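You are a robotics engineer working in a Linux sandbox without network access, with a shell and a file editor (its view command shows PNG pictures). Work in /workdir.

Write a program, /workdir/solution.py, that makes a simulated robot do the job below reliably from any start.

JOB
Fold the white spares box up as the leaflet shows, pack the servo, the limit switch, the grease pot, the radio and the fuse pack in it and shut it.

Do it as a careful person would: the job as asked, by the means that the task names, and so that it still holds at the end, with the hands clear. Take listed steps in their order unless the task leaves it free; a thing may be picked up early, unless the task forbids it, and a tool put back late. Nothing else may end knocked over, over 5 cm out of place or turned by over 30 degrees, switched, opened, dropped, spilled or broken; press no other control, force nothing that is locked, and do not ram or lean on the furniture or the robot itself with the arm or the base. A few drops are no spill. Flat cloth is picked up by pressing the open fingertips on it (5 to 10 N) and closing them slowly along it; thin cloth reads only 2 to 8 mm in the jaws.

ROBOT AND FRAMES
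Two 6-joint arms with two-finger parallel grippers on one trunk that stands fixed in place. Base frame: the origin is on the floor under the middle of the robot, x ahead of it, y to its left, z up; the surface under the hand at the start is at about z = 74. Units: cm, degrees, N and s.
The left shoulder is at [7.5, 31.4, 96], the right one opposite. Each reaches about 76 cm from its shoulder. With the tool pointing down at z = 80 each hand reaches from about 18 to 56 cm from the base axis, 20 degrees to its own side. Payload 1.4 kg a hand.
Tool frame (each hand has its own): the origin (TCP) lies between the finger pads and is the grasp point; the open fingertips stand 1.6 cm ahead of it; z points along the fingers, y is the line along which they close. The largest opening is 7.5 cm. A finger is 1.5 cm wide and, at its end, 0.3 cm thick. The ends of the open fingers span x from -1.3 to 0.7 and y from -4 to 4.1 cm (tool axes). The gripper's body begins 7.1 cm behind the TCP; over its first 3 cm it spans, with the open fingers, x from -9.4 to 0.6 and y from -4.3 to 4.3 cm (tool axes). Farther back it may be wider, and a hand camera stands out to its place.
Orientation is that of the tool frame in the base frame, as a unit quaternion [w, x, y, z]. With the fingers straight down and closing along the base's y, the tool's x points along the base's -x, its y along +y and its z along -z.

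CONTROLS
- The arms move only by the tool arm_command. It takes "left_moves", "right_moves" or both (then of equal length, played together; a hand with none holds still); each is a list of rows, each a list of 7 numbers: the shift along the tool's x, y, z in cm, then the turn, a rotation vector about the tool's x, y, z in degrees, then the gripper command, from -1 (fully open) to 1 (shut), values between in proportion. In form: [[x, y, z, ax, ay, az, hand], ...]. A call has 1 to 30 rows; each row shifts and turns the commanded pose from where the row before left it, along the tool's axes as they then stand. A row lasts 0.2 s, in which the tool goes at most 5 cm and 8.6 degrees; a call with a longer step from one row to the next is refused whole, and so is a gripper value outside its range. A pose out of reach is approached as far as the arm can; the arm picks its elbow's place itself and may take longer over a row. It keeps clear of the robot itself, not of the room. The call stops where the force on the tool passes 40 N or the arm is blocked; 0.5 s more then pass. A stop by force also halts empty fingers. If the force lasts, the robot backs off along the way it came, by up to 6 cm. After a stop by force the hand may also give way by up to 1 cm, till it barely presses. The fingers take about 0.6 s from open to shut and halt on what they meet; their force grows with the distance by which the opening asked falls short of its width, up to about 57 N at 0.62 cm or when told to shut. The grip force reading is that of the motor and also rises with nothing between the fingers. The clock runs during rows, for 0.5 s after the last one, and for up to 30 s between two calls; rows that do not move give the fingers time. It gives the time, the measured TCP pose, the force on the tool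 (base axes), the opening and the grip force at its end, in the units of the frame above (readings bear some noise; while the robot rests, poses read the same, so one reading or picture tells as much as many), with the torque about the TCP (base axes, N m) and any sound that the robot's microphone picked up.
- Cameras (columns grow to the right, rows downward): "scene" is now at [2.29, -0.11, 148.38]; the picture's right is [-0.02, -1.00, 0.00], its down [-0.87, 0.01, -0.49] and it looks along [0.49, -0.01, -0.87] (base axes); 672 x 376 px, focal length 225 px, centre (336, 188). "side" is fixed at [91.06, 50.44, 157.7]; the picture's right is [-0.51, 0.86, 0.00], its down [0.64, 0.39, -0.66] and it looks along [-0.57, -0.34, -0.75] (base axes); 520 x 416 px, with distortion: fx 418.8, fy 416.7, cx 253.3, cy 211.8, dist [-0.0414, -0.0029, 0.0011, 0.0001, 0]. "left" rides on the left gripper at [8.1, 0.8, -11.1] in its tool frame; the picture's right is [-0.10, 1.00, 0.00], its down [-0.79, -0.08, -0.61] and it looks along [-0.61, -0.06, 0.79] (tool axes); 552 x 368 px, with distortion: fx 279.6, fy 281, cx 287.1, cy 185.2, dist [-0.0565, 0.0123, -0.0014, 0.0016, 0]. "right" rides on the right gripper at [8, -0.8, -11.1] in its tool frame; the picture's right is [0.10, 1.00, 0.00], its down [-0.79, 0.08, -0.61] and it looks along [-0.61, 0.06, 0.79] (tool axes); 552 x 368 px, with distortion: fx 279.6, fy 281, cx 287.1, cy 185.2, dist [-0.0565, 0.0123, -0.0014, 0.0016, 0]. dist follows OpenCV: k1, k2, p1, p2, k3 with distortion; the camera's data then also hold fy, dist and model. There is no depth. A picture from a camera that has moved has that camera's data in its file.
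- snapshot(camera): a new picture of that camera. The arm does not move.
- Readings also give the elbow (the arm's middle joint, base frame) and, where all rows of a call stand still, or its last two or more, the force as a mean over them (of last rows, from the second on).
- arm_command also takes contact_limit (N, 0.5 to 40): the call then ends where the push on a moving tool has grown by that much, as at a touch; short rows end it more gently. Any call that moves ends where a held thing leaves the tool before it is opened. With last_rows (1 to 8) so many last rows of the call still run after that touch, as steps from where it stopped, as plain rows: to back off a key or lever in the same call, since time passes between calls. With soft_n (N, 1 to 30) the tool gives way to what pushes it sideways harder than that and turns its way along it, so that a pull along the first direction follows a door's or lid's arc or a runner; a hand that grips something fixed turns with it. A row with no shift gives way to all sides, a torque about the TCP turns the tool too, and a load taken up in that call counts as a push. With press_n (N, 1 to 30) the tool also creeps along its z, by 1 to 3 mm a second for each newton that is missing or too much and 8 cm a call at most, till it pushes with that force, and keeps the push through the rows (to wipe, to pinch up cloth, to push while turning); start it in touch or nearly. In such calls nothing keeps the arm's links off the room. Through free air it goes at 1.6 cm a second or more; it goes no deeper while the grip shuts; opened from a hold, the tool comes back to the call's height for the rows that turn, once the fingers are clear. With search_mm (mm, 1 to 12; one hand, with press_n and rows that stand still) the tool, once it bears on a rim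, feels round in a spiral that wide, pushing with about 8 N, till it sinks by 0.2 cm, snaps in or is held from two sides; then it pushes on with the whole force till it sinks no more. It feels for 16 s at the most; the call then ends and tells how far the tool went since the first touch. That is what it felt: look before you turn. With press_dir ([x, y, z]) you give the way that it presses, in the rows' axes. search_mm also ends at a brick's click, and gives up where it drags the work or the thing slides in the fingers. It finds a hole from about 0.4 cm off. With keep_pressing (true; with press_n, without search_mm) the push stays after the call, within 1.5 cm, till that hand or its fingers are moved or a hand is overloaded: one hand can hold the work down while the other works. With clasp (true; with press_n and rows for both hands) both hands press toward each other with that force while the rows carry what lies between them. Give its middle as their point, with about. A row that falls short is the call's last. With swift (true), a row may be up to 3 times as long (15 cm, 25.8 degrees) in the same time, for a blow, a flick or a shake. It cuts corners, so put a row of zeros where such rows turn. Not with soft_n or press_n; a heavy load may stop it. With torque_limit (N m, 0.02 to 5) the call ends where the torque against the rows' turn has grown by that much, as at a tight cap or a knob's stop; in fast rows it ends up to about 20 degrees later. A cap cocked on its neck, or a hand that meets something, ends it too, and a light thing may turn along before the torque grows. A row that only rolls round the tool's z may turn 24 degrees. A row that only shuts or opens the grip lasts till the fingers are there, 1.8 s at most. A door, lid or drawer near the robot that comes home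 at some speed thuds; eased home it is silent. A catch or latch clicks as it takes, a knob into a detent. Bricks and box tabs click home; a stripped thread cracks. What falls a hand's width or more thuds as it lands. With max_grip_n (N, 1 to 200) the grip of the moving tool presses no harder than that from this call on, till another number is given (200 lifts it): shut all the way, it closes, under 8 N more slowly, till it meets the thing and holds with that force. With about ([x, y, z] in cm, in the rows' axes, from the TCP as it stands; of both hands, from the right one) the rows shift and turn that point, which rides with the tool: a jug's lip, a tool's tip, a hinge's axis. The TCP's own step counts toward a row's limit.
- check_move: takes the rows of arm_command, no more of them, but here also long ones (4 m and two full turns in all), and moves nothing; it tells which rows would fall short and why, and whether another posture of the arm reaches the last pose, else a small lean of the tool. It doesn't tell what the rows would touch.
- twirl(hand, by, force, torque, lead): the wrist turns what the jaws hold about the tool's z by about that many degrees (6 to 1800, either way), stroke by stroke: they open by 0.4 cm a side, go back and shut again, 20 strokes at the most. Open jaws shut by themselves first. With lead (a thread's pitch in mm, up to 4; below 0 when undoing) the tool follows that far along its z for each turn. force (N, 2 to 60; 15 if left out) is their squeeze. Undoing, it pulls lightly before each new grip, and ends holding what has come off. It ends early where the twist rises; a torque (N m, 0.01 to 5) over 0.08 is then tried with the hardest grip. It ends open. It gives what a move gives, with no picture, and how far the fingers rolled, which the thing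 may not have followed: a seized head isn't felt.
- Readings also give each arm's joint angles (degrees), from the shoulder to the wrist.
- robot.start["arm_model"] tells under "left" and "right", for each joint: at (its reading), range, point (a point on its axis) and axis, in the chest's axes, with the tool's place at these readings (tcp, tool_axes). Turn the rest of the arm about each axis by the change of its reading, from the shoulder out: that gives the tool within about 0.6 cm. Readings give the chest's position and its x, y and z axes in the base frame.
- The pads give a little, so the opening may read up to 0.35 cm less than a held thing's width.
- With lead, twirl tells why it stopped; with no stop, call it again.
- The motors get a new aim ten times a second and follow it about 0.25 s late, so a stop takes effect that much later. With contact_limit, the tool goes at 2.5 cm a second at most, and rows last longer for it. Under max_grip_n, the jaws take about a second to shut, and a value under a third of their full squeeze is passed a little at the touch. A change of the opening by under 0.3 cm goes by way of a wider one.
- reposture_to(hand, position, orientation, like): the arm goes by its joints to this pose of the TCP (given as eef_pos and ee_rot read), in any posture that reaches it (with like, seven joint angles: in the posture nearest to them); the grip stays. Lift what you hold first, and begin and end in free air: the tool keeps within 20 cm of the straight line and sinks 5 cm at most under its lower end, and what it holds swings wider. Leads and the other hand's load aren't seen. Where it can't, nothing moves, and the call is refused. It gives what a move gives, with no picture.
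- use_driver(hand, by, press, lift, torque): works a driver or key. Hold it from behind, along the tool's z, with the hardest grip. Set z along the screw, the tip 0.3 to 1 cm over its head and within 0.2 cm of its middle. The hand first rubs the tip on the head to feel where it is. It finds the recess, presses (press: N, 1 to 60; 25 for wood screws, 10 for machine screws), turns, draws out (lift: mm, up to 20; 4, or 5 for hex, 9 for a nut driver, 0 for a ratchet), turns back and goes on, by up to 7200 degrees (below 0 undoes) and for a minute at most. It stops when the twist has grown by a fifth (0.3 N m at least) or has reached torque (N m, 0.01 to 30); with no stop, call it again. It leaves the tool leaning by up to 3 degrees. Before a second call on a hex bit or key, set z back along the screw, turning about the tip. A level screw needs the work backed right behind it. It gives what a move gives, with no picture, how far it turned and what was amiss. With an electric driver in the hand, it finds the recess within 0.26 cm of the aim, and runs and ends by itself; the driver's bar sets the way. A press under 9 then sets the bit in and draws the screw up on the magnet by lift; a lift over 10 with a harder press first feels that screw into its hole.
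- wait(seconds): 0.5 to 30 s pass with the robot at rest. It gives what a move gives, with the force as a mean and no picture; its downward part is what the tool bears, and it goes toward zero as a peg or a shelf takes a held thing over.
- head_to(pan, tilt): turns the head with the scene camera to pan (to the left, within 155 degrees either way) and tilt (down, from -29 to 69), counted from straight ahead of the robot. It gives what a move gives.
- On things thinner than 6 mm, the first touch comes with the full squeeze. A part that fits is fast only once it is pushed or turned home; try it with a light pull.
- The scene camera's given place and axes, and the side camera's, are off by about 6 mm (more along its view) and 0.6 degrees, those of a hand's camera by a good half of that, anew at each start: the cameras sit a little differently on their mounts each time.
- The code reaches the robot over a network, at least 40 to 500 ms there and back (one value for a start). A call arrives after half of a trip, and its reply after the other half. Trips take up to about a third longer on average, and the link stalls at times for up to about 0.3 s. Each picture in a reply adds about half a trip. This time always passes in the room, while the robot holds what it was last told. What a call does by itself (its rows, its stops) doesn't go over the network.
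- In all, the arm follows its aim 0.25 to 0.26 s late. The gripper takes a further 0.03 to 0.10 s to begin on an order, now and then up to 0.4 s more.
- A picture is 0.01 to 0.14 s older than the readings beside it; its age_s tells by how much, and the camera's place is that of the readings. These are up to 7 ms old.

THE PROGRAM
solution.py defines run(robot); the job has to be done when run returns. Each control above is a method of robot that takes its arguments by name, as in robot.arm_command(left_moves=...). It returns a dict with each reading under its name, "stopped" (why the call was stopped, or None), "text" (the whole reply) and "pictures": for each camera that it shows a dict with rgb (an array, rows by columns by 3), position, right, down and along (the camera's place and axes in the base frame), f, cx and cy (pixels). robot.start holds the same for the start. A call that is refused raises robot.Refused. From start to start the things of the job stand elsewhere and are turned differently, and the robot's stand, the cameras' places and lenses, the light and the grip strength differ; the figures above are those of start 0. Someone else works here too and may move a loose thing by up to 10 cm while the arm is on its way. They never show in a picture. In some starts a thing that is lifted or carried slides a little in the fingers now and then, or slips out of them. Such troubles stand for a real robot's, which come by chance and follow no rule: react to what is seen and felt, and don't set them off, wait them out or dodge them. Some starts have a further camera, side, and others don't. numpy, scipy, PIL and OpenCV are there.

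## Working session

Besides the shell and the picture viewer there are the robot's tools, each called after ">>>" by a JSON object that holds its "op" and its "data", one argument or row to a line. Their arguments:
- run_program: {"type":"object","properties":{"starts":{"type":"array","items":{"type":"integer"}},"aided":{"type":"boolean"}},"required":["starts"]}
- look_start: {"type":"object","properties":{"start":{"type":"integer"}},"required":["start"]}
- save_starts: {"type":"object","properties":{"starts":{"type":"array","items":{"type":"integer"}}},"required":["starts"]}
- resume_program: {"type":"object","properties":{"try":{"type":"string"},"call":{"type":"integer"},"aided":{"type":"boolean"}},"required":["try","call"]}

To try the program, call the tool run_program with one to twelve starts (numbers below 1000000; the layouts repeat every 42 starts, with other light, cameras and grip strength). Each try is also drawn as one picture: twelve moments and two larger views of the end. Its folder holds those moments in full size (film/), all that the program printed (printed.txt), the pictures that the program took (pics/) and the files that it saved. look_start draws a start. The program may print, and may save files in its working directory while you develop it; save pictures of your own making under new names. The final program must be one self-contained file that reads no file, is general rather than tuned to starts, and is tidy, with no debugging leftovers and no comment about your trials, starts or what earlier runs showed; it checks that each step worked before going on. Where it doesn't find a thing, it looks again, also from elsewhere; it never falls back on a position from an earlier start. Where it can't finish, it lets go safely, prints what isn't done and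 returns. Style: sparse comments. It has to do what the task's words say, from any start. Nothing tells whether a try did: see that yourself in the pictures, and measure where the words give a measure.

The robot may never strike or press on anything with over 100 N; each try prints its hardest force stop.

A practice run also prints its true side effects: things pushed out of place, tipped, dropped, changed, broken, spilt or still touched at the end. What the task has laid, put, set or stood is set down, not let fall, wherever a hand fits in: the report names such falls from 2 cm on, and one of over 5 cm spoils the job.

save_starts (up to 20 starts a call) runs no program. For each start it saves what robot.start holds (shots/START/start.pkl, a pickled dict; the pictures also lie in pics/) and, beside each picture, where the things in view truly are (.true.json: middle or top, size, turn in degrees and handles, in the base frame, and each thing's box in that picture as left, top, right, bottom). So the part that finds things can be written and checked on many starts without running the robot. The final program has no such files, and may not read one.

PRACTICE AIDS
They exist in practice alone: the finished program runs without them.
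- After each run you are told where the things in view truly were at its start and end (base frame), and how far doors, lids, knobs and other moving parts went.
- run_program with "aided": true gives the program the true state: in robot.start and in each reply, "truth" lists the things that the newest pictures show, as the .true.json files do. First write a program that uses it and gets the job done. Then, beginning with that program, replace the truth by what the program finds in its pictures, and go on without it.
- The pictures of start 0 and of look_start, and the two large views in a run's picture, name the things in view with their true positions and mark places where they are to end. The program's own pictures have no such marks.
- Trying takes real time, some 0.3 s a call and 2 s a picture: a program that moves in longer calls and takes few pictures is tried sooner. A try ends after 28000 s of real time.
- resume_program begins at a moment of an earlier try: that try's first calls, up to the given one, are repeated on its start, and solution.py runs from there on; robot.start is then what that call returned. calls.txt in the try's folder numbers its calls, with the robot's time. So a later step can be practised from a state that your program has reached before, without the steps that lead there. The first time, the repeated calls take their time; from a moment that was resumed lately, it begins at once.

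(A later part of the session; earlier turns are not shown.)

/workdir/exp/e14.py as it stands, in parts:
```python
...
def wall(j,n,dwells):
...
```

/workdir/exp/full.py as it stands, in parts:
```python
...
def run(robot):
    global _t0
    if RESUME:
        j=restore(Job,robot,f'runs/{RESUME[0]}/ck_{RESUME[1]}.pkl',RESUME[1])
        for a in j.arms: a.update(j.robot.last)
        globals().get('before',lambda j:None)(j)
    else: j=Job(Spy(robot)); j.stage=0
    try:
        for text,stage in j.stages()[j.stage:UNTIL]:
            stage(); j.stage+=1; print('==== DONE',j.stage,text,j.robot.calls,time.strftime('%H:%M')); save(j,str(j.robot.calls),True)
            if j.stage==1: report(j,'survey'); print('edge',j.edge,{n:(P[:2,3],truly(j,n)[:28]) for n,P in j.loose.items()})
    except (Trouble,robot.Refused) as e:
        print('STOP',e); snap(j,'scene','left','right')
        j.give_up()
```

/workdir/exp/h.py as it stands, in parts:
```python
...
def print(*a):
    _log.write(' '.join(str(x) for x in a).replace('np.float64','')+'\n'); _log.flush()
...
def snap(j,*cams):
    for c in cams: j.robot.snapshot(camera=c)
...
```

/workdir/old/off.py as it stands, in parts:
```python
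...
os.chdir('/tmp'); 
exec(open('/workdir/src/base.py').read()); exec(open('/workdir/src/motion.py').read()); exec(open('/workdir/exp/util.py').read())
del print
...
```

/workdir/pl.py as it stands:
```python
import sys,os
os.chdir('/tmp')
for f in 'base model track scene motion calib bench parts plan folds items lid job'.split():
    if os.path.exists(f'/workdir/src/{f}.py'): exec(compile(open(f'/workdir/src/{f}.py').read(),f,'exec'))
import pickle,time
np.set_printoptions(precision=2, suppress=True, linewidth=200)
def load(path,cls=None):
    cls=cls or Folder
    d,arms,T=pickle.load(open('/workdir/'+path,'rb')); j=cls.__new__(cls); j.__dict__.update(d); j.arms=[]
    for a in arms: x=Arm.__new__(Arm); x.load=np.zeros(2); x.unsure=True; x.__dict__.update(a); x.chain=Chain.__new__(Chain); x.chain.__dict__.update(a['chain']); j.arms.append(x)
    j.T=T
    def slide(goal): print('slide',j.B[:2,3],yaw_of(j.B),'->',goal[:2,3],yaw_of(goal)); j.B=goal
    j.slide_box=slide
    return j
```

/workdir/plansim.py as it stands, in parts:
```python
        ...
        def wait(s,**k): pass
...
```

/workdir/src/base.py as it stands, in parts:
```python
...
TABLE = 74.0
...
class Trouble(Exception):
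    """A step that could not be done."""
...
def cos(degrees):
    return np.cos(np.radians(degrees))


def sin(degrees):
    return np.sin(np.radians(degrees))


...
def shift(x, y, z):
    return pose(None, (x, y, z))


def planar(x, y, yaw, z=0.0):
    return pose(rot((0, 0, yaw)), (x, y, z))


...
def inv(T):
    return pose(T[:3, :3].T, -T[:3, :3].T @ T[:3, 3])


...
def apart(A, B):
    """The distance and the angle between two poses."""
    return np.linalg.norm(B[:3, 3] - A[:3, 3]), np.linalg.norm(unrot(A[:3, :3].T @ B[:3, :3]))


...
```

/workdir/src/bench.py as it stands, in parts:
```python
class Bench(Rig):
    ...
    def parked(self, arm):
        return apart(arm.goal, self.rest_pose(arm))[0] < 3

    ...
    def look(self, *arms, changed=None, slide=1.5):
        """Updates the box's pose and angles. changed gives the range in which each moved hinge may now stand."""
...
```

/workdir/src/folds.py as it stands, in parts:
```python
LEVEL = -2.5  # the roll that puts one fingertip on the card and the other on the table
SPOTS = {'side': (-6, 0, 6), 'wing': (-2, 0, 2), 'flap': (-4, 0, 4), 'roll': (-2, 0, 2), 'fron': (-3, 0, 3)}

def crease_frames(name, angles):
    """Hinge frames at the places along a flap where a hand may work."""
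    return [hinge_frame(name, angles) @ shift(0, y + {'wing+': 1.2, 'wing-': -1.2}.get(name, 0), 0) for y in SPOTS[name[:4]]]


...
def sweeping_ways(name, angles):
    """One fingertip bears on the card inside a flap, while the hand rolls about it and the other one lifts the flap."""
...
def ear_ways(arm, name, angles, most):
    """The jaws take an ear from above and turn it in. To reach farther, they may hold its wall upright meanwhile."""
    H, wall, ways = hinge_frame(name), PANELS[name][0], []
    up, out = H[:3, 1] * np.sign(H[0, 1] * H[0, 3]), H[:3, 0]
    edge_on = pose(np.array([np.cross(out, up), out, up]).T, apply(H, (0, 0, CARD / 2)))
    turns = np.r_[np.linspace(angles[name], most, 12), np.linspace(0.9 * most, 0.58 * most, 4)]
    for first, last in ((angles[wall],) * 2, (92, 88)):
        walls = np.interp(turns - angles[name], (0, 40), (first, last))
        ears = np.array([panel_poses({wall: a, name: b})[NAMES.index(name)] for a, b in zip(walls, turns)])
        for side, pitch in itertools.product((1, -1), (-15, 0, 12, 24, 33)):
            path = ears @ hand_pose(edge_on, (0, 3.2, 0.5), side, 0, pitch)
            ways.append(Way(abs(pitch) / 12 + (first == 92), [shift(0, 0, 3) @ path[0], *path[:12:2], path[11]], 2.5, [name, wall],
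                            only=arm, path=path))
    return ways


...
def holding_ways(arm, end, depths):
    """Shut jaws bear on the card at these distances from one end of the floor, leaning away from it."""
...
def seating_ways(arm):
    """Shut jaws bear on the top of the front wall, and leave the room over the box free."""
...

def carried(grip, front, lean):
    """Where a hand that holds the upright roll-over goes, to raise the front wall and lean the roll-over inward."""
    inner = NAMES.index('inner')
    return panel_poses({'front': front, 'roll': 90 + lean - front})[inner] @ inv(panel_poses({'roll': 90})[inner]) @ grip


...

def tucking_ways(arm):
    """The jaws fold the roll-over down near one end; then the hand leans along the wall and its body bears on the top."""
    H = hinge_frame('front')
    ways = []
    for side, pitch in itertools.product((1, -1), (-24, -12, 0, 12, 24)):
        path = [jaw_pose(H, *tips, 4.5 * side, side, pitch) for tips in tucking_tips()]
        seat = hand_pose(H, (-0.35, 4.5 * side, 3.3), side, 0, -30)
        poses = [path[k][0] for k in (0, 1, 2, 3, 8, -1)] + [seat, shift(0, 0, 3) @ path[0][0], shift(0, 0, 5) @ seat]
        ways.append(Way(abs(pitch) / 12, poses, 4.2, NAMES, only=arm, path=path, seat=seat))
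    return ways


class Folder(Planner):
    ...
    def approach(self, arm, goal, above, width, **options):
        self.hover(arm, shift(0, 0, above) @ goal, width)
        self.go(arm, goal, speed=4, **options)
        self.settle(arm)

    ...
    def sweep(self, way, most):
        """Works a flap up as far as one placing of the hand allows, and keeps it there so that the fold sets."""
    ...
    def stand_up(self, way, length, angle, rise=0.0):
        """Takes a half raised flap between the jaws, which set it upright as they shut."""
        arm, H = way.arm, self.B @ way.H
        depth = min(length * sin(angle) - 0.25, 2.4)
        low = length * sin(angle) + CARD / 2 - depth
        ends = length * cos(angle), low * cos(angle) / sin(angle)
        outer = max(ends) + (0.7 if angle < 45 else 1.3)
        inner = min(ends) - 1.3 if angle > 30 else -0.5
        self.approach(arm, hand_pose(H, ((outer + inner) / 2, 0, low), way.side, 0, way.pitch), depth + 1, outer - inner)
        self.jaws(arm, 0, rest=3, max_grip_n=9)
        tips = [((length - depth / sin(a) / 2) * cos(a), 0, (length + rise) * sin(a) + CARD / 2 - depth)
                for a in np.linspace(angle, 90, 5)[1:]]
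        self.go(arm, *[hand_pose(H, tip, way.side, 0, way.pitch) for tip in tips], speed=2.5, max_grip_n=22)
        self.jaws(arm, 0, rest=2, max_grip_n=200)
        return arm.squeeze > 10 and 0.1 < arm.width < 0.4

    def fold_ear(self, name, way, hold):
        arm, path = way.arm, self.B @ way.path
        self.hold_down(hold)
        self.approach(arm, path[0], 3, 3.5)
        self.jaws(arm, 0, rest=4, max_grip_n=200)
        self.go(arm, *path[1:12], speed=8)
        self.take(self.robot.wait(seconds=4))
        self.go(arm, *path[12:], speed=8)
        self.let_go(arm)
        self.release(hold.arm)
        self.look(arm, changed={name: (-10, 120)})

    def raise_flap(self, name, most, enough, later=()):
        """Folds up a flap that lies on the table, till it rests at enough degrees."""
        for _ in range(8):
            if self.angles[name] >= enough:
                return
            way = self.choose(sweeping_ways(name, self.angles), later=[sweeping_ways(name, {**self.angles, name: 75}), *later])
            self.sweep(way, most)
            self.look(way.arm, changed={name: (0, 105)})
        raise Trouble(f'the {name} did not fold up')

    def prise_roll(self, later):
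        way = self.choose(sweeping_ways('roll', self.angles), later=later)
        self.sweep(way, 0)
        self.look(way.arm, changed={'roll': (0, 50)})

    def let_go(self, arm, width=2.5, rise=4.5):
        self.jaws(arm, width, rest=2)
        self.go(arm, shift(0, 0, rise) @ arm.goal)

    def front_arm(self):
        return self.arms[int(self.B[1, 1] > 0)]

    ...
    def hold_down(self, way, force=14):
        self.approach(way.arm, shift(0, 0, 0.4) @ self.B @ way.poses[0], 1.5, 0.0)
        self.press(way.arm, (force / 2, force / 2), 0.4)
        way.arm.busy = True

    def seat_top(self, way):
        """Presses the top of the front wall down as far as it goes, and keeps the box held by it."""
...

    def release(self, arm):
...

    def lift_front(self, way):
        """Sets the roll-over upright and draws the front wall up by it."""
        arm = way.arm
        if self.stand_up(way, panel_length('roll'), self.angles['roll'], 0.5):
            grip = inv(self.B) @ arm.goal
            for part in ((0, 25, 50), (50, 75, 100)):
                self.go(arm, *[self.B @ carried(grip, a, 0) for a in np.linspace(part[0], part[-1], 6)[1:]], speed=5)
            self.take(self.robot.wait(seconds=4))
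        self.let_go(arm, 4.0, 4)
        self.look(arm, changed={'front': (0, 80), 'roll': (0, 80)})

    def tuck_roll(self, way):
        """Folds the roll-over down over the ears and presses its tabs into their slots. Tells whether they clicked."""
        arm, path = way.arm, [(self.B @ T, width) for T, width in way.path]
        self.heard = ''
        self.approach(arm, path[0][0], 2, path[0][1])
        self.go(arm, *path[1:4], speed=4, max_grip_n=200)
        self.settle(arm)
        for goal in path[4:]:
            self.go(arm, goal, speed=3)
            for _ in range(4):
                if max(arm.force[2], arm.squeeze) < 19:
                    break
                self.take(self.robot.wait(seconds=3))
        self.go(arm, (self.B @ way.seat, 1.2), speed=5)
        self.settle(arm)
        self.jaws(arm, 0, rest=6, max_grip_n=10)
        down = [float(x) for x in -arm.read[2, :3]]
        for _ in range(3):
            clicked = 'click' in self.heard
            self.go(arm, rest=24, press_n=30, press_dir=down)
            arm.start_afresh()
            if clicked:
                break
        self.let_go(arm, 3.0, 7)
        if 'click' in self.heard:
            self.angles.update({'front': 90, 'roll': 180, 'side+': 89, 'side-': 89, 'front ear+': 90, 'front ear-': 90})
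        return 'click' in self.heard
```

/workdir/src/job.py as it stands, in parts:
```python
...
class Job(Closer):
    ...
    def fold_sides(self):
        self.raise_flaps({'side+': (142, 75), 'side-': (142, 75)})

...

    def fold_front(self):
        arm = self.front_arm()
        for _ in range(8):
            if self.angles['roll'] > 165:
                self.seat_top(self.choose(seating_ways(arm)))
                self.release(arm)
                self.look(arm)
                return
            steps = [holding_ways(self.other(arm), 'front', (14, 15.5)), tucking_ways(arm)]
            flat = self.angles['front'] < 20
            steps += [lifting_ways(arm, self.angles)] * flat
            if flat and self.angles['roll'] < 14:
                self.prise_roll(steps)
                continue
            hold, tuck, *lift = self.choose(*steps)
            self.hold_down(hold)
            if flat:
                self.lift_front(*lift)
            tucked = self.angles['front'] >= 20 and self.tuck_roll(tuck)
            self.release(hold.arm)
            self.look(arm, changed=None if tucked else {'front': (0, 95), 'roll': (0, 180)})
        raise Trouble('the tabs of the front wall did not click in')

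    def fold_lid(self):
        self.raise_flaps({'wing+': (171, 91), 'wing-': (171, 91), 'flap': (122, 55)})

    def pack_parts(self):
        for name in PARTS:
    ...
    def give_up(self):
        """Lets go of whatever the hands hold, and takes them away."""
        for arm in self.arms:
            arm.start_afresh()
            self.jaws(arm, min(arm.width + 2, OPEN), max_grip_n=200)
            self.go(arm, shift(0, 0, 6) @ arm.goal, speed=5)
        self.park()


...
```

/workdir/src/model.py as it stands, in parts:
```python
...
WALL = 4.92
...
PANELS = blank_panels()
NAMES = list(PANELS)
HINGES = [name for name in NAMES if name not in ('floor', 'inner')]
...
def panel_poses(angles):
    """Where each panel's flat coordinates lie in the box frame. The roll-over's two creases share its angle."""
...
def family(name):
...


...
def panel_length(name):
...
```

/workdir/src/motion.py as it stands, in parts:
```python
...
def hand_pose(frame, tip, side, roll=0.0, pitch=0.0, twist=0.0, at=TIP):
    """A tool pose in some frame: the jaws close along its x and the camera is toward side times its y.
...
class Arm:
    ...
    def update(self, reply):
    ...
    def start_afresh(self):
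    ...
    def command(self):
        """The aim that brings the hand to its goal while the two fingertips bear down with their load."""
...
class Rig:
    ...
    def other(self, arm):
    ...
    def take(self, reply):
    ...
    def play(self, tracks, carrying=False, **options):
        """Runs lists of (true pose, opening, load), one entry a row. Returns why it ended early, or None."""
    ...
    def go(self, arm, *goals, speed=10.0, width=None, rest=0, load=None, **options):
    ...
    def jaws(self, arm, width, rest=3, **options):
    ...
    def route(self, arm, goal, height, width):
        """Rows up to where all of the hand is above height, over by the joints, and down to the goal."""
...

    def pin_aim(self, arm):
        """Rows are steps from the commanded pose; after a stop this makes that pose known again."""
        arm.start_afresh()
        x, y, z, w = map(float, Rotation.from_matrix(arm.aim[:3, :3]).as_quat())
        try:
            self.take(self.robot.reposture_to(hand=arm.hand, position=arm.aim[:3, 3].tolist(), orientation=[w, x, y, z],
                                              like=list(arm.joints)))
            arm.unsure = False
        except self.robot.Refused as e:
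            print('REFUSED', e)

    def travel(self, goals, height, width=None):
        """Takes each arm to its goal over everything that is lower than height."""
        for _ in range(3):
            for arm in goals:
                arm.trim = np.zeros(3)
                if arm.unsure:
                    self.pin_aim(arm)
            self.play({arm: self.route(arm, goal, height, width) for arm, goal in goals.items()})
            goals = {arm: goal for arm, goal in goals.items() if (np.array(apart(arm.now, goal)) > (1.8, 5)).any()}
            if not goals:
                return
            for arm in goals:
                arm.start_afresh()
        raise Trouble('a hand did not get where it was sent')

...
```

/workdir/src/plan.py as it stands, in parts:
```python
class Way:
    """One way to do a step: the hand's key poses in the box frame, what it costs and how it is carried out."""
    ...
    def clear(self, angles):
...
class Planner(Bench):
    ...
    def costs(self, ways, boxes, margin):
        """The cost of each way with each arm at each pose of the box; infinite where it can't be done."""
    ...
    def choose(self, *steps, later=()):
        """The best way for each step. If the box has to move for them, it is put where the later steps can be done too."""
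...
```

```bash
cd /workdir && cat src/track.py; cat ev.py | head -40
```

```text
class View:
    """A picture, prepared for laying the box's outline on it. doubt is that of its pose, in degrees and cm."""

    def __init__(self, picture, doubt):
        self.picture, self.doubt = picture, doubt
        rgb = picture.rgb.astype(np.float32)
        grey = 0.5 * rgb.min(2) + 0.5 * rgb.mean(2)
        self.grey = cv2.GaussianBlur(grey, (0, 0), 0.7) / max(np.percentile(grey, 98), 60)
        dark = cv2.morphologyEx((self.grey < 0.36).astype(np.uint8), cv2.MORPH_OPEN, np.ones((9, 9)))
        self.covered = cv2.dilate(dark, np.ones((5, 5))).astype(np.float32)
        for ball in picture.balls:
            depth = apply(inv(picture.T), ball[:3])[2]
            if depth > 12:
                centre = np.clip(picture.project(ball[:3]), -2000, 2000).astype(int)
                cv2.circle(self.covered, tuple(map(int, centre)), int(picture.K[0, 0] * ball[3] / depth), 1.0, -1)

    def features(self, C, angles, among=None):
        return Features(self, C, angles, among)


class Features:
    """The rim points that should show from the camera pose C (box frame), and how they lie in the picture."""

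    def __init__(self, view, C, angles, among):
        self.view, picture = view, view.picture
        poses = panel_poses(angles)
        eye = C[:3, 3]
        height = np.einsum('ni,ni->n', eye - poses[:, :3, 3], poses[:, :3, 2]) - CARD / 2
        face = np.sign(height)
        T = poses[RIM_PANEL]
        sight = eye - np.einsum('nij,nj->ni', T[:, :3, :3], RIM_PLACE) - T[:, :3, 3]
        far = np.linalg.norm(sight, axis=1)
        out = np.einsum('nij,nj->ni', T[:, :3, :3], RIM_OUT)
        grazed = np.abs(height[RIM_PANEL]) < 0.1 * far
        shaded = face[RIM_PANEL] * T[:, 2, 2] < 0.6
        flute = (grazed | shaded) & (RIM_BEYOND < 0) & ((out * sight).sum(1) > 0.4 * far)
        place = RIM_PLACE + np.outer(face[RIM_PANEL] * ~flute, (0, 0, CARD / 2))
        X = np.einsum('nij,nj->ni', T[:, :3, :3], place) + T[:, :3, 3]
        fold = np.einsum('ni,ni->n', T[:, :3, 2], poses[RIM_BEYOND][:, :3, 2])
        edge = (RIM_BEYOND < 0) | (face[RIM_PANEL] != face[RIM_BEYOND]) & (fold < 0.8)
        line = ~edge & (fold > 0.97) & (RIM_BEYOND > RIM_PANEL) & (face[RIM_PANEL] > 0)
        keep = ((edge | line) & ~grazed | flute) & (apply(inv(C), X)[:, 2] > 0.45 * far)
        if among is not None:
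            keep &= np.isin(RIM_PANEL, [NAMES.index(n) for n in among])
        uv = picture.project(X, C)
        h, w = view.grey.shape
        k = np.flatnonzero(keep & (uv > 3).all(1) & (uv < (w - 4, h - 4)).all(1))
        k = k[~hidden(X[k], RIM_PANEL[k], eye, poses)]
        self.panel, self.place, self.X, self.uv, self.line = RIM_PANEL[k], place[k], X[k], uv[k], line[k]
        self.flute, self.shaded, self.scale = flute[k], shaded[k], picture.K[0, 0] / far[k]
        t = picture.project(self.X + 0.05 * np.cross(out[k], T[k, :3, 2]), C) - self.uv
        n = np.c_[-t[:, 1], t[:, 0]] / (np.linalg.norm(t, axis=1)[:, None] + 1e-9)
        self.normal = n * np.where(((picture.project(self.X + 0.05 * out[k], C) - self.uv) * n).sum(1) < 0, -1, 1)[:, None]

    def response(self, offsets):
        """How much each point looks like its edge or crease, at offsets along the normal; nan where covered."""
        if len(self.uv) == 0:
            return np.zeros((0, len(offsets)))

        def sample(image, Q, outside):
            return cv2.remap(image, Q.astype(np.float32), None, cv2.INTER_LINEAR, borderValue=outside)

        Q = self.uv[:, None] + offsets[None, :, None] * self.normal[:, None]
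        step = np.select([self.line, self.flute], [np.clip(0.35 * self.scale, 1.5, 6), 0.14 * self.scale + 1.2], 1.3)
        inner, middle, outer = (sample(self.view.grey, Q + s * (self.normal * step[:, None])[:, None], np.nan) for s in (-1, 0, 1))
        e = np.select([self.line[:, None], self.flute[:, None], self.shaded[:, None]],
                      [3 * (np.minimum(inner, outer) - middle), 0.8 * (inner + outer - 2 * middle), np.abs(inner - outer)],
                      inner - outer)
        bright = np.where((self.flute | self.shaded)[:, None], np.maximum(inner, outer), inner) > 0.42
        return np.where(sample(self.view.covered, Q, 1.0) > 0, np.nan, np.where(bright, e, 0))

    def evidence(self, slack=2.0):
        e = self.response(np.linspace(-slack, slack, 5))
        return float((np.clip(e[~np.isnan(e).any(1)].max(1) / 0.12, 0, 1) - 0.35).sum()) if len(e) else 0.0

    def match(self, reach):
        """Keeps the points that have an edge within reach pixels, and notes where it is."""
        offsets = np.arange(-reach, reach + 0.1, 0.5)
        e = self.response(offsets)
        seen = ~np.isnan(e[:, len(offsets) // 2])
        self.expected = np.bincount(self.panel[seen & ~self.line], minlength=len(NAMES))
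        e = np.nan_to_num(e)
        j = (np.minimum(e, 0.4) * (1 - 0.5 * np.abs(offsets) / reach)).argmax(1)
        for _ in range(3):
            j = np.clip(j, 1, len(offsets) - 2)
            around = np.take_along_axis(e, j[:, None] + np.arange(-1, 2), 1)
            middle, j = j, j + around.argmax(1) - 1
        bend = np.minimum(around[:, 0] + around[:, 2] - 2 * around[:, 1], -1e-6)
        offset = offsets[middle] + 0.5 * np.clip((around[:, 0] - around[:, 2]) / (2 * bend), -1, 1)
        ok = seen & (around[:, 1] > 0.05) & (j == middle)
        self.goal = (self.uv + offset[:, None] * self.normal)[ok]
        self.weight = (np.clip(around[:, 1] / 0.2, 0.3, 1) * np.where(self.line, 0.5, 1))[ok]
        self.panel, self.place, self.normal, self.line = self.panel[ok], self.place[ok], self.normal[ok], self.line[ok]
        return self

    def misses(self, C, poses):
        T = poses[self.panel]
        X = np.einsum('nij,nj->ni', T[:, :3, :3], self.place) + T[:, :3, 3]
        return ((self.view.picture.project(X, C) - self.goal) * self.normal).sum(1)


class Fit:
    """The box laid on some views: its pose B, its hinge angles, and how well they agree.

    doubts gives, for the hinges that may change, by how many degrees; slide the same in cm for the box.
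    """

    def __init__(self, views, B, angles, doubts=None, slide=2.0, reaches=(8, 5, 3, 3), among=None):
        self.views, free = views, list(doubts or {})
        sigma = np.r_[0.3, 0.3, 3 * slide, slide, slide, 0.05, [doubts[n] for n in free],
                      np.repeat([d for v in views for d in v.doubt], 3)]

        def state(x):
            cameras = [v.picture.T @ nudge(e) for v, e in zip(views, x[6 + len(free):].reshape(-1, 6))]
            return B @ nudge(x), {**angles, **{n: angles[n] + d for n, d in zip(free, x[6:])}}, cameras

        def misses(x):
            B1, angles1, cameras = state(x)
            poses = panel_poses(angles1)
            return np.concatenate([f.misses(inv(B1) @ C, poses) for f, C in zip(found, cameras)] + [2 * x / sigma])

        x = np.zeros(len(sigma))
        for reach in reaches:
            B1, angles1, cameras = state(x)
            found = [v.features(inv(B1) @ C, angles1, among).match(reach) for v, C in zip(views, cameras)]
            weight = np.concatenate([f.weight for f in found])
            n = len(weight)
            r = r0 = misses(x)
            J = np.array([(misses(x + 0.01 * d) - r0) / 0.01 for d in np.eye(len(x))]).T
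            for width in np.geomspace(reach, max(0.25 * reach, 0.8), 5):
                w = np.r_[weight / (1 + (r[:n] / width) ** 2) ** 2, np.ones(len(x))]
                H = J.T @ (J * w[:, None])
                step = -np.linalg.solve(H, J.T @ (w * r0))
                r = r0 + J @ step
            x = x + step
        self.B, self.angles, self.cameras = state(x)
        self.covariance = 4 * np.linalg.inv(H)
        self.spread = dict(zip(free, np.sqrt(np.diag(self.covariance))[6:]))
        good = (np.abs(r[:n]) < 1.3) & ~np.concatenate([f.line for f in found])
        self.good = np.bincount(np.concatenate([f.panel for f in found])[good], minlength=len(NAMES))
        self.expected = sum(f.expected for f in found)
        self.merit = self.good.sum() - 0.35 * self.expected.sum()

    def share(self, names=NAMES, least=30):
        k = [NAMES.index(n) for n in names]
        return self.good[k].sum() / max(self.expected[k].sum(), least)

    def worth(self, changed):
        """The merit, with what the moved panels leave unexplained counted more heavily."""
        k = [NAMES.index(n) for n in NAMES if any(n in family(name) for name in changed)]
        return self.merit - 0.6 * (self.expected - self.good)[k].sum()


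def best_offsets(views, B, angles, moves, steps, among=None, count=3):
    """Tries every sum of three small moves of the box, each times its steps; returns the best poses."""
    grid = np.stack(np.meshgrid(*steps, indexing='ij'), -1)
    total = np.zeros(grid.shape[:3])
    for view in views:
        f = view.features(inv(B) @ view.picture.T, angles, among)
        if len(f.uv) < 8:
            continue
        J = np.array([((view.picture.project(apply(m(0.1) @ B, f.X)) - f.uv) * f.normal).sum(1) / 0.1 for m in moves])
        reach = int(min(np.abs(J).T.dot([np.abs(s).max() for s in steps]).max(), 120)) + 2
        e = np.nan_to_num(f.response(np.arange(-reach, reach + 1.0)))
        e = ndimage.maximum_filter1d(np.clip(e / 0.2, 0, 1), 5, axis=1) * np.where(f.line, 0.3, 1)[:, None]
        for i, layer in enumerate(grid):
            at = np.clip(np.rint(layer @ J).astype(int) + reach, 0, 2 * reach)
            total[i] += e[np.arange(len(e)), at].sum(-1)
    peaks = sorted(map(tuple, np.argwhere(total == ndimage.maximum_filter(total, 5))), key=lambda p: -total[p])
    return [moves[0](grid[p][0]) @ moves[1](grid[p][1]) @ moves[2](grid[p][2]) @ B for p in peaks[:count]]


def slid_poses(views, B, angles, cm, degrees, among):
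    moves = [lambda d: shift(d, 0, 0), lambda d: shift(0, d, 0), lambda d: turn_about(B[:3, 3], (0, 0, d))]
    steps = np.linspace(-cm, cm, 21)
    return best_offsets(views, B, angles, moves, [steps, steps, np.linspace(-degrees, degrees, 15)], among)


def likely_angles(views, B, angles, ranges, count=4):
    """The sets of angles that the views bear out best, within the ranges of a hinge or of two in a row."""
    among = family(next(iter(ranges)))
    steps = [np.arange(low, high + 1, 2.0 if len(ranges) == 1 else 5.0) for low, high in ranges.values()]
    tried = [{**angles, **dict(zip(ranges, values))} for values in itertools.product(*steps)]
    merit = [sum(v.features(inv(B) @ v.picture.T, a, among).evidence(1 + len(ranges)) for v in views) for a in tried]
    merit = ndimage.gaussian_filter(np.reshape(merit, [len(s) for s in steps]), 0.7 / len(ranges))
    peaks = np.flatnonzero(merit == ndimage.maximum_filter(merit, 3))
    return [tried[i] for i in peaks[np.argsort(-merit.ravel()[peaks])][:count]]
import os; os.environ['OMP_NUM_THREADS']='1'; os.environ['OPENBLAS_NUM_THREADS']='1'
exec(open('/workdir/lk.py').read().split("if __name__")[0])
from multiprocessing import Pool
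cv2.setNumThreads(1)
def one(p):
    j,vs,d=load(p); t=time.time(); T=d['T']; fresh=d.get('fresh',T)
    if len(d['changed'])>1:
        keep=('front','roll') if 'front' in d['changed'] else list(d['changed'])[:1]
        j.angles.update({n:T[n] for n in d['changed'] if n not in keep}); d['changed']={n:d['changed'][n] for n in keep}
    if '053' in p: j.angles.update({n:T[n] for n in ('side+','side-','front ear+','front ear-')})
    if '039' in p and 'front ear-' not in d['changed']: j.angles['front ear-']=T['front ear-']
    fit=j.make_out(vs,d['changed'],d['slide'])
    e=np.r_[fit.B[:2,3]-T['box'][0][:2],wrap(yaw_of(fit.B)-T['box'][1])] if 'box' in T else np.zeros(3)
    bad={n:(round(a),round(T[n])) for n,a in fit.angles.items() if n in T and n in fresh and abs(a-T[n])>5}
    return p,e,bad,fit.share(),time.time()-t,{n:(round(fit.angles[n]),round(T.get(n,-99)),float(round(fit.share(family(n),12),2))) for n in d['changed']},len(vs)
if __name__=='__main__':
    paths=sorted(sum([glob.glob(a) for a in sys.argv[1:] if a!='-a'],[]))
    with Pool(2) as P: R=P.map(one,paths)
    for run in sorted({r[0].split('/')[-2] for r in R}):
        rs=[r for r in R if r[0].split('/')[-2]==run]
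        bias=np.median([r[1] for r in R if r[0].split('/')[-2].split('_')[1]==run.split('_')[1]],0)
        for p,e,bad,share,t,ch,n in rs:
            e=e-bias
            if '-a' in sys.argv or bad or share<0.62 or np.abs(e[:2]).max()>0.4 or abs(e[2])>1.8: print(p[5:],n,e.round(1),'share %.2f %.1fs'%(share,t),ch,'BAD '+str(bad) if bad else '')
    print(len(R),'looks; share pct',np.percentile([r[3] for r in R],(0,10,50)),'time',np.percentile([r[4] for r in R],(50,100)))
```

```bash
cd /workdir && cut -c1-170 runs/053_start13/log.txt | head -60; ls runs/053_start13 | head
```

```text
   tuck 83,31,68,88,80/1/4.97/2 [-1.56 -4.59  5.  ] 0
   tuck 84,31,68,88,80/1/4.80/2 [-1.67 -4.51  4.93] 0
   tuck 85,31,68,90,80/1/4.64/1 [-1.77 -4.52  4.76] 0
   tuck 87,27,75,92,81/2/4.36/2 [-1.81 -4.52  4.54] 0
   tuck 86,29,77,90,81/0/4.17/2 [-1.71 -4.49  4.36] 0
   tuck 88,31,78,90,82/1/3.91/2 [-1.71 -4.48  4.3 ] 0
   tuck 90,31,84,92,82/1/3.38/4 [-1.64 -4.5   4.16] 0
   tuck 88,33,90,89,83/0/3.19/2 [-1.43 -4.48  3.9 ] 0
   tuck 88,34,95,89,84/2/2.89/5 [-1.32 -4.58  3.61] 0
   !! 502 stopped in row 1 (right hand): the held thing left the tool; the commanded pose is now the measured one []
   tuck 88,35,99,89,84/4/2.72/2 [-1.24 -4.56  3.47] 0
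   tuck 89,38,105,89,85/6/2.32/12 [-1.06 -4.71  3.13] 0
   tuck 89,45,110,90,86/4/1.94/6 [-0.9  -4.78  2.78] 0
   tuck 90,50,113,90,87/7/1.57/7 [-0.71 -4.78  2.7 ] 0
   !! 506 stopped in row 2 (right hand): the held thing left the tool; the commanded pose is now the measured one []
   tuck 90,52,116,90,88/2/1.45/2 [-0.56 -4.8   2.65] 0
   tuck 90,53,120,90,88/3/1.15/0 [-0.48 -4.74  2.68] 0
   shut 90,56,121,90,88/11/0.95/0 [-0.26 -4.69  3.35]
   ♪ 512 ['heard: click, click']
   pressed 90,80,101,90,88/11/0.94/26 [-0.08 -4.92  2.31] click, click time: 846.0
left_eef_pos: [47.81, 13.77, 75.96]
left_ee_rot: [-0.008, 0.251, 0.961, -0.113]
left_wrist_force: [0.6, -0.2, 0.3]
left_mean force: [0.76, 0.0, 0.5]
left_wrist_torque: [0.02, 0.03, 0.01]
left_width: 0.0
left_gripper_force: 35.8
left_joint angles: [17.6, 62.5, 0.0, 61.0, 56.8, 77.0, -11.7
   !! off right ((2.2119365579727615), (1.9039053866737725))
[518 858s] look   B=(40.3,1.4,-26.1) true(41.1,1.3,-27) front=90/90? roll=180/179? side+=75/80? front ear+=74/90? back ear+=75/75? side-=76/88? front ear-=78/90? back ear
checkpoint front call 518
   slid [36.34  1.42] -20.085376262270866 [36.29  1.35] -20.292129678447136
[528 871s] look left  B=(36.4,1.3,-20.1) true(37.3,1.3,-21) front=89/90 roll=180/179 side+=75/80? front ear+=74/90? back ear+=75/75 side-=77/89 front ear-=78/90 back ear-
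   pinch |1,0,-0/15/5.02/27/-1.49 8,0,-0/13/4.96/26/-1.50/-0.0 15,0,-0/12/4.92/29/-1.56/-0.0 23,0,-0/9/4.86/29/-1.62/-0.1 30,0,-0/13/4.80/28/-1.67/-0.2 10,0,-0/0/5.41/24/
[553 912s] look left wing+ B=(36.3,1.4,-20.1) true(37.2,1.3,-21) front=89/90? roll=180/179? side+=75/89 front ear+=74/90? back ear+=74/75 wing+=24/21 side-=76/89? front e
[563 925s] look left wing+ B=(33.5,2.4,-19.3) true(34.2,2.4,-20) front=89/90? roll=180/179? side+=75/89 front ear+=74/90? back ear+=74/75 wing+=24/23 side-=78/89? front e
[572 938s] look left wing+ B=(31.0,3.4,-18.9) true(31.9,3.3,-19) front=89/90? roll=180/179? side+=75/89 front ear+=74/90? back ear+=74/75 wing+=28/26 side-=78/89? front e
   bent 122,0,-0/52/0.18/9
   !! 580 None left hand out of reach, approached as far as the arm can: row 1 (row 1: the arm can't take that pose from this posture; short by 0.0 cm and 4.0 degrees)
[583 960s] look left wing+ B=(32.0,3.2,-17.5) true(33.0,3.1,-18) front=89/90? roll=180/179? side+=74/89 front ear+=74/90? back ear+=74/75 wing+=71/71 side-=78/89? front e
   crease 57,0,-0/0/2.93/20
[607 998s] look left wing+ B=(33.3,3.2,-22.1) true(34.2,3.0,-23) front=88/90? roll=180/179? side+=74/89 front ear+=74/90? back ear+=74/75 wing+=60/57 side-=78/89? front e
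[617 1010s] look left wing+ B=(32.9,3.0,-20.1) true(33.8,2.8,-21) front=88/90? roll=180/179? side+=74/89 front ear+=75/90? back ear+=74/75 wing+=56/56 side-=78/89? front 
[626 1022s] look left wing+ B=(32.4,2.5,-17.3) true(33.3,2.4,-18) front=89/90? roll=180/179? side+=74/89 front ear+=75/90? back ear+=74/75 wing+=55/55 side-=79/89? front 
[635 1034s] look left wing+ B=(31.6,2.0,-14.1) true(32.5,1.9,-15) front=88/90? roll=180/179? side+=74/89 front ear+=75/90? back ear+=74/75 wing+=54/54 side-=79/89? front 
STOP Trouble the wing+ did not fold up
calls.txt
ck_front.pkl
data.pkl
film.png
log.txt
look_518.pkl
look_528.pkl
look_553.pkl
look_563.pkl
look_572.pkl
```

```bash
cd /workdir && cp -r src old/src_072 && python3 - <<'E'
import re
def sub(path, old, new, n=1):
    s=open(path).read(); assert s.count(old)>=1, (path, old[:60]); open(path,'w').write(s.replace(old,new) if n==0 else s.replace(old,new,n))
F='src/folds.py'
sub(F,"""            ways.append(Way(abs(pitch) / 12 + (first == 92), [shift(0, 0, 3) @ path[0], *path[:12:2], path[11]], 2.5, [name, wall],
                            only=arm, path=path))""","""            entry = shift(np.sign(H[0, 3]) * 3.8 * (cos(angles[wall]) - cos(first)), 0, 0) @ path[0]
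            ways.append(Way(abs(pitch) / 12 + (first == 92), [shift(0, 0, 3) @ entry, entry, *path[:12:2], path[11]], 2.5,
                            [name, wall], only=arm, path=path))""")
s=open(F).read()
a=s.index('def carried('); b=s.index('def tucking_ways(')
s=s[:a]+'''def carried(grip, start, front, lean):
    """Where a hand that took the upright roll-over at one angle of the front wall goes, for another one and a lean inward."""
    inner = NAMES.index('inner')
    before, after = (panel_poses({'front': f, 'roll': 90 + tilt - f})[inner] for f, tilt in ((start, 0), (front, lean)))
    return after @ inv(before) @ grip


def lifting_ways(arm, angles):
    """The jaws take the roll-over, crease it by leaning inward, and draw the front wall up by it."""
    start, ways = max(angles['front'], 0), []
    rise = shift(0, WALL * (1 - cos(start)), WALL * sin(start))
    for H, side, pitch, lean in itertools.product(rise @ np.array(crease_frames('roll', {})), (1, -1), (-12, 0, 12, 24), (42, 34)):
        poses = [hand_pose(H, tip, side, 0, pitch) for tip in ((2.5, 0, 0.4), (2.5, 0, 3.5), (0, 0, 2.7))]
        poses += [carried(poses[2], start, front, lean) for front in (0, 45, 85)]
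        ways.append(Way(abs(pitch) / 12 + (42 - lean) / 4, poses + [poses[4] @ shift(0, 0, -4)], 3.0,
                        family('front') + ['front ear+', 'front ear-'], only=arm, H=H, side=side, pitch=pitch, lean=lean))
    return ways


def tucking_tips():
    """The (x, z) of the fingertip that folds the roll-over down, and of the one that backs the front wall."""
    tips = [((8, 7.5), (9, 7.5)), ((0.3, 7.5), (6.2, 3.2)), ((-1.1, 7.3), (3.2, 3.4)), ((-2.3, 6.9), (1.2, 3.9))]
    for a in range(79, 172, 7):
        x, z, radius = (np.interp(a, (70, 170), ends) for ends in ((1.15, -0.2), (5.65, 5.4), (3.7, 3.3)))
        x, z = x - radius * sin(a), z + radius * cos(a)
        tips.append(((x, z), (np.interp(a, (79, 135), (0.95, 0.35)), np.clip(z - 0.5, 2.2, 3.4))))
    return tips + [((-0.95, 2.7), (0.2, 2.7))]


'''+s[b:]
open(F,'w').write(s)
sub(F,"""        self.approach(arm, path[0], 3, 3.5)
        self.jaws(arm, 0, rest=4, max_grip_n=200)
        self.go(arm, *path[1:12], speed=8)
        self.take(self.robot.wait(seconds=4))
        self.go(arm, *path[12:], speed=8)
        self.let_go(arm)
        self.release(hold.arm)
        self.look(arm, changed={name: (-10, 120)})
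""","""        self.approach(arm, self.B @ way.poses[1], 3, 4.0)
        self.go(arm, (path[0], 1.5), (path[0], 0), speed=3, rest=4, max_grip_n=200)
        changed = {PANELS[name][0]: (30, 100)}
        if arm.width > GRIPPED:
            self.go(arm, *path[1:12], speed=8)
            changed = {name: (55 if arm.width > GRIPPED else -10, 120)}
            self.take(self.robot.wait(seconds=4))
            self.go(arm, *path[12:], speed=8)
        self.let_go(arm)
        self.release(hold.arm)
        self.look(arm, changed=changed)
""")
sub(F,"SPOTS = {","GRIPPED = 0.12  # shut jaws read wider than this with card between them\nSPOTS = {")
sub(F,"return arm.squeeze > 10 and 0.1 < arm.width < 0.4","return arm.squeeze > 10 and GRIPPED < arm.width < 0.45")
s=open(F).read()
a=s.index('    def raise_flap('); b=s.index('    def let_go(')
s=s[:a]+'''    def raise_flap(self, name, most, enough, later=()):
        """Folds up a flap that lies on the table, till it rests at enough degrees. A way that gains nothing is dropped."""
        dropped = set()
        for _ in range(16):
            before = self.angles[name]
            if before >= enough - len(dropped):
                return
            ways = sweeping_ways(name, self.angles)
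            ahead = later or [sweeping_ways(name, {**self.angles, name: 75})]
            try:
                way = self.choose([w for w in ways if (w.side, w.pitch) not in dropped], later=ahead)
            except Trouble:
                way = self.choose(ways, later=ahead)
            self.sweep(way, most)
            self.look(way.arm, changed={name: (0, 105 if most else 50)})
            if self.angles[name] < before + 2:
                dropped.add((way.side, way.pitch))
        raise Trouble(f'the {name} did not fold up')

'''+s[b:]
a=s.index('    def lift_front('); b=s.index('    def tuck_roll(')
s=s[:a]+'''    def lift_front(self, way):
        """Creases the roll-over and draws the front wall up by it. Tells whether the jaws kept hold of it."""
        arm, start = way.arm, max(self.angles['front'], 0)
        held = self.stand_up(way, panel_length('roll'), start + self.angles['roll'], 0.5)
        if held:
            grip = inv(self.B) @ arm.goal
            bend = [(start * (1 - s), way.lean * s) for s in np.linspace(0, 1, 7)[1:]]
            for part, seconds in ((bend, 6), ([(a, way.lean) for a in np.linspace(0, 85, 9)[1:]], 4)):
                self.go(arm, *[self.B @ carried(grip, start, *angles) for angles in part], speed=5)
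                self.take(self.robot.wait(seconds=seconds))
            held = arm.width > GRIPPED
            self.go(arm, *[self.B @ carried(grip, start, a, way.lean) for a in (72, 60, 48)], speed=6)
        self.jaws(arm, 3.0, rest=2)
        self.go(arm, arm.goal @ shift(0, 0, -4.5))
        self.look(arm, changed={'front': (25, 65), 'roll': (40, 90)} if held else {'front': (0, 60), 'roll': (0, 90)})
        return held

'''+s[b:]
open(F,'w').write(s)
sub(F,"""            for _ in range(4):
                if max(arm.force[2], arm.squeeze) < 19:
                    break
                self.take(self.robot.wait(seconds=3))
""","""            for _ in range(3):
                if max(arm.force[2], arm.squeeze) < 19:
                    break
                self.take(self.robot.wait(seconds=3))
            if arm.force[2] > 15 and (arm.now - goal[0])[2, 3] > 1.1:
                self.go(arm, shift(0, 0, 5) @ arm.goal)
                return False
""")
J='src/job.py'
sub(J,"{'side+': (142, 75), 'side-': (142, 75)}","{'side+': (142, 74), 'side-': (142, 74)}")
s=open(J).read()
a=s.index('    def fold_front('); b=s.index('    def fold_lid(')
s=s[:a]+'''    def fold_front(self):
        arm = self.front_arm()
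        for _ in range(8):
            holds, tucks = holding_ways(self.other(arm), 'front', (22, 24.5)), tucking_ways(arm)
            low = self.angles['front'] < 32 and self.angles['front'] + self.angles['roll'] < 115
            if self.angles['front'] < 8:
                self.raise_flap('roll', 0, 15, later=[holds, lifting_ways(arm, self.angles), tucks])
            if low:
                hold, lift = self.choose(holds, lifting_ways(arm, self.angles), later=[tucks])
                self.hold_down(hold)
                if not self.lift_front(lift) and self.angles['roll'] < 25:
                    self.angles['roll'] = 7
            else:
                hold, tuck = self.choose(holding_ways(self.other(arm), 'front', (14, 15.5)), tucks)
                self.hold_down(hold)
                if self.tuck_roll(tuck):
                    self.release(hold.arm)
                    self.look(arm)
                    self.seat_top(self.choose(seating_ways(arm)))
                    self.release(arm)
                    self.look(arm)
                    return
                self.look(arm, changed={'front': (0, 95), 'roll': (30, 135)})
            self.release(hold.arm)
        raise Trouble('the tabs of the front wall did not click in')

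'''+s[b:]
open(J,'w').write(s)
sub(J,"""        for arm in self.arms:
            arm.start_afresh()
            self.jaws""","""        for arm in self.arms:
            if self.parked(arm):
                continue
            arm.start_afresh()
            self.jaws""")
M='src/motion.py'
sub(M,'''    def pin_aim(self, arm):
        """Rows are steps from the commanded pose; after a stop this makes that pose known again."""
        arm.start_afresh()
''','''    def pin_aim(self, arm, goal=None):
        """Rows are steps from the commanded pose; after a stop this makes that pose known again, here or at a near goal."""
        arm.start_afresh()
        if goal is not None:
            arm.goal = goal
            arm.aim = arm.command()
''')
sub(M,'''            print('REFUSED', e)
''','''            print('REFUSED', e)
            arm.start_afresh()
''')
sub(M,'''            for arm in goals:
                arm.trim = np.zeros(3)
                if arm.unsure:
                    self.pin_aim(arm)
            self.play({arm: self.route(arm, goal, height, width) for arm, goal in goals.items()})
''','''            for arm in goals:
                arm.trim = np.zeros(3)
                if arm.unsure:
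                    self.pin_aim(arm)
            self.play({arm: self.route(arm, goal, height, width) for arm, goal in goals.items()})
            for arm, goal in goals.items():
                if arm.unsure and (np.array(apart(arm.now, goal)) < (5, 12)).all():
                    self.pin_aim(arm, goal)
''')
sub('exp/full.py',"time.strftime('%H:%M'))","time.strftime('%H:%M'),'cpu',round(time.process_time()))")
sub('exp/full.py',"print('STOP',e); snap(j,'scene','left','right')\n        j.give_up()","print('STOP',e); snap(j,'scene','left','right')\n        try: j.give_up()\n        except Trouble as e: print('STOP2',e)")
E
cat plansim.py
```

```text
exec(open('/workdir/pl.py').read())
import json,copy
base=load('runs/064_start13/ck_packed.pkl',Job)
def things(f):
    d=json.load(open(f)); return d if isinstance(d,list) else d['things']
for s in map(int,sys.argv[1:]):
    T={}
    for cam in ('scene','left','right','side'):
        f=f'/workdir/shots/{s}/pics/000_{cam}.true.json'
        if os.path.exists(f): T.update({t['name']:t for t in things(f)})
    j=copy.copy(base); b=T['white spares box']; j.B=planar(*b['centre'][:2],b['yaw'],TABLE); j.packed={}; j.angles={n:0.0 for n in HINGES}
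    j.loose={n:planar(*T[n]['centre'][:2],T[n]['yaw'],TABLE) for n in PARTS if n in T}
    st=pickle.load(open(f'/workdir/shots/{s}/start.pkl','rb')); j.edge=table_edge(Picture(st['pictures']['scene']),j.B); j.edge={9:32,19:28,35:27,22:22}.get(s,j.edge); j.claim_space()
    out=[f'{s} B({j.B[0,3]:.0f},{j.B[1,3]:.0f},{yaw_of(j.B):.0f}) e{j.edge:.0f}']; t0=time.time()
    def slide(goal): out.append(f'>({goal[0,3]:.0f},{goal[1,3]:.0f},{yaw_of(goal):.0f})'); j.B=goal
    j.slide_box=slide
    j.look=lambda *a,**k:None
    for n in 'hold_down release seat_top park take'.split(): setattr(j,n,lambda *a,**k:None)
    class Rb:
        def wait(s,**k): pass
    j.robot=Rb()
    def sweep(way,most):
        n=way.touches[0]; a=j.angles[n]; j.angles[n]=17 if a<8 else 55 if a<40 else min(0.62*most-7,80 if 'side' in n else 99); a<8 and out.append(n[0]+n[-1]+way.arm.hand[0])
    j.sweep=sweep
    def ear(n,w,h): j.angles[n]=0.62*EARS[n]-7; out.append(n[0]+'e'+n[-1]+w.arm.hand[0])
    j.fold_ear=ear
    j.lift_front=lambda w:j.angles.update(front=41,roll=38)
    def tuck(w): j.angles.update({'front':90,'roll':180,'side+':89,'side-':89,'front ear+':90,'front ear-':90}); out.append('tuck'); return True
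    j.tuck_roll=tuck
    j.hoist=lambda w:(setattr(j,'nxt',11),out.append('hoist'),j.angles.update(back=11))
    j.raise_back=lambda w:(out.append('raise'),j.angles.update(back=40))
    try:
        j.fold_sides(); j.fold_ears(); j.fold_front(); j.fold_lid(); j.loose={}; j.fold_back()
        j.choose(closing_ways(j.back_arm(),j.angles),guiding_ways(j.front_arm(),j.angles))
    except Trouble as e: out.append('TROUBLE '+str(e))
    print(' '.join(out),f'{time.time()-t0:.0f}s',flush=True)
```

```bash
cd /workdir && cat > ed.py <<'E'
def sub(path, old, new):
    s=open(path).read(); assert s.count(old)==1, (path, s.count(old), old[:70]); open(path,'w').write(s.replace(old,new))
def cut(path, first, last, new):
    s=open(path).read(); a=s.index(first); b=s.index(last,a+1) if last else len(s); open(path,'w').write(s[:a]+new+s[b:])
F,J,M,I,L,P,BE,T,H=['src/%s.py'%n for n in 'folds job motion items lid plan bench track'.split()]+['exp/full.py']
E
python3 - <<'E'
from ed import *
cut(J,'    def fold_front(','    def fold_lid(','''    def front_low(self):
        return bool(self.angles['front'] < 32 and self.angles['front'] + self.angles['roll'] < 115)

    def fold_front(self):
        arm = self.front_arm()
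        for _ in range(8):
            steps = [holding_ways(self.other(arm), 'front', (22, 24.5)), tucking_ways(arm)]
            if self.angles['front'] < 8:
                self.raise_flap('roll', 0, 15, later=steps + [lifting_ways(arm, self.angles)])
            hold, tuck, *lift = self.choose(*steps, *[lifting_ways(arm, self.angles)] * self.front_low())
            self.hold_down(hold)
            if lift:
                self.lift_front(*lift)
            tried = not self.front_low()
            tucked = tried and self.tuck_roll(tuck)
            self.release(hold.arm)
            self.look(arm, changed={'front': (0, 95), 'roll': (30, 135)} if tried and not tucked else None)
            if tucked:
                self.seat_top(self.choose(seating_ways(arm)))
                self.release(arm)
                self.look(arm)
                return
        raise Trouble('the tabs of the front wall did not click in')

''')
sub(F,'''        """Creases the roll-over and draws the front wall up by it. Tells whether the jaws kept hold of it."""''','''        """Creases the roll-over and draws the front wall up by it."""''')
sub(F,'''        return held

''','''        if self.angles['roll'] < 25:
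            self.angles['roll'] = min(self.angles['roll'], 7)  # too low for the jaws: it has to be prised up further

''')
sub('plansim.py','front=41,roll=38','front=41,roll=64')
E
./b2 exp/full.py; export OMP_NUM_THREADS=1; (python3 plansim.py 0 2 5 8 13 39 > /tmp/pa 2>&1 &) ; python3 plansim.py 1 3 4 7 10 33 2>&1 | tail; sleep 5; cat /tmp/pa
```

```text
1 B(42,4,-12) e22 s+l s-l be-l be+l fe+r >(44,1,0) fe-r rlr >(38,1,-12) tuck w+l w-l fpl hoist raise 14s
3 B(43,-4,-15) e28 s+r s-r be-l fe+r >(43,-4,-3) fe-r >(41,-0,3) be+l rlr >(39,-4,-9) tuck w+l w-l fpl hoist raise 25s
4 B(46,12,-12) e32 s-l >(44,12,-18) s+l be-l be+l >(50,9,12) fe-r >(42,9,-18) fe+r rll TROUBLE no way was found to reach the box 16s
7 B(46,3,23) e28 s+l s-l be+l be-r fe-r >(42,0,11) fe+r rlr >(38,0,-13) tuck w+l w-l fpl hoist raise 16s
10 B(43,5,14) e28 s+l s-l be+l be-r fe-r >(41,5,14) fe+r rlr >(37,2,-10) tuck w+l w-l fpl hoist raise 15s
33 B(50,19,-179) e32 s+l >(46,19,-167) s-l be+l fe-l fe+l >(42,22,-179) be-l rll >(40,22,-173) tuck w+r w-r fpr >(40,13,-179) hoist raise 38s
0 B(38,10,18) e22 s+l s-l be+l fe-r >(40,10,12) be-l >(36,7,6) fe+r rlr >(34,4,-6) tuck w+l w-l fpl hoist raise 16s
2 B(51,4,2) e32 s-l >(47,1,-10) s+r be-l >(45,-2,-10) fe+r >(45,-2,-4) fe-r >(41,1,-16) be+l rlr tuck w+l w-l >(43,-8,2) fpl hoist raise 39s
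5 B(39,-7,-17) e22 s+r s-r be-l fe+r >(39,-7,1) fe-r be+l rlr >(39,-7,-5) tuck w+l w-l fpl hoist raise 14s
8 B(38,-1,8) e23 s+r s-l be+l be-r fe-r fe+r rlr >(36,-4,2) tuck w+l w-l fpl hoist raise 9s
13 B(42,2,18) e22 s+l s-l be+l be-r fe-r >(40,2,12) fe+r rlr >(34,-2,6) tuck w+l w-l fpl hoist raise 16s
```

```bash
cd /workdir && cat > fm.py <<'E'
exec(open('/workdir/pl.py').read())
j=load('runs/064_start13/ck_packed.pkl',Job); j.loose={}; j.edge=0
Lf,R=j.arms
A={n:0.0 for n in HINGES}; A.update({'side+':72,'side-':72,'front ear+':82,'front ear-':82,'back ear+':88,'back ear-':88,'roll':20})
def fmap(title,*steps,angles=A,ys=(-6,0,6,12),margin=6,yaws=range(-48,25,6)):
    """for each y and yaw the largest x at which all steps can be done"""
    steps=[[w for w in s if w.clear(angles)] for s in steps]
    print(title,[len(s) for s in steps],' yaw',*[f'{a:3d}' for a in yaws])
    xs=np.arange(30,56,1)
    for y in ys:
        row=[]
        for a in yaws:
            boxes=np.array([planar(x,y,a,TABLE) for x in xs])
            ok=np.isfinite(sum(j.costs(s,boxes,margin).min((1,2)) for s in steps))
            row.append(f'{xs[ok].max():3d}' if ok.any() else '  .')
        print(' '*len(title),f'   y={y:3d}  ',*row)
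E
cat > t2.py <<'E'
exec(open('/workdir/fm.py').read())
fmap('lift',lifting_ways(R,A)); fmap('tuck',tucking_ways(R)); fmap('hold',holding_ways(Lf,'front',(22,24.5)))
w=tucking_ways(R)
for k in (0,1,2,3,4,5,6):
    ws=[Way(0,[x.poses[k]],4.2,NAMES,only=R) for x in w]; fmap(f'tuck{k}',ws,ys=(0,))
E
python3 t2.py
```

```text
lift [32]  yaw -48 -42 -36 -30 -24 -18 -12  -6   0   6  12  18  24
        y= -6     .   .   .  43  48  51  53  54  55  55  55  55  55
        y=  0     .   .   .   .   .  41  46  49  50  52  54  55  55
        y=  6     .   .   .   .   .   .   .  37  43  45  47  49  51
        y= 12     .   .   .   .   .   .   .   .   .   .  37  40  42
tuck [10]  yaw -48 -42 -36 -30 -24 -18 -12  -6   0   6  12  18  24
        y= -6    55  52  49  47  45  43  41  39  37  35  34  33  31
        y=  0    55  55  51  46  44  42  39  37  35  33  31  30   .
        y=  6    53  55  55  50  42  40  37  35  33  30   .   .   .
        y= 12    48  48  50  52  47  37  34  32   .   .   .   .   .
hold [36]  yaw -48 -42 -36 -30 -24 -18 -12  -6   0   6  12  18  24
        y= -6    44  47  50  53  55  55  55  55  55  55  55  55  55
        y=  0    45  48  51  54  55  55  55  55  55  55  55  55  55
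        y=  6    46  48  51  54  55  55  55  55  55  55  55  55  55
        y= 12    45  48  50  53  55  55  55  55  55  55  55  55  55
tuck0 [10]  yaw -48 -42 -36 -30 -24 -18 -12  -6   0   6  12  18  24
         y=  0    55  55  55  55  55  55  55  55  55  55  55  55  55
tuck1 [10]  yaw -48 -42 -36 -30 -24 -18 -12  -6   0   6  12  18  24
         y=  0    55  55  55  55  55  55  55  55  55  55  55  55  55
tuck2 [10]  yaw -48 -42 -36 -30 -24 -18 -12  -6   0   6  12  18  24
         y=  0    55  55  55  55  55  55  55  55  55  55  55  55  55
tuck3 [10]  yaw -48 -42 -36 -30 -24 -18 -12  -6   0   6  12  18  24
         y=  0    55  55  55  55  55  55  55  55  55  55  55  55  55
tuck4 [10]  yaw -48 -42 -36 -30 -24 -18 -12  -6   0   6  12  18  24
         y=  0    55  55  55  55  55  55  55  55  55  55  55  55  55
tuck5 [10]  yaw -48 -42 -36 -30 -24 -18 -12  -6   0   6  12  18  24
         y=  0    55  55  55  55  55  55  55  55  55  55  55  55  55
tuck6 [10]  yaw -48 -42 -36 -30 -24 -18 -12  -6   0   6  12  18  24
         y=  0    55  55  55  48  46  44  42  40  38  36  35  33  32
```

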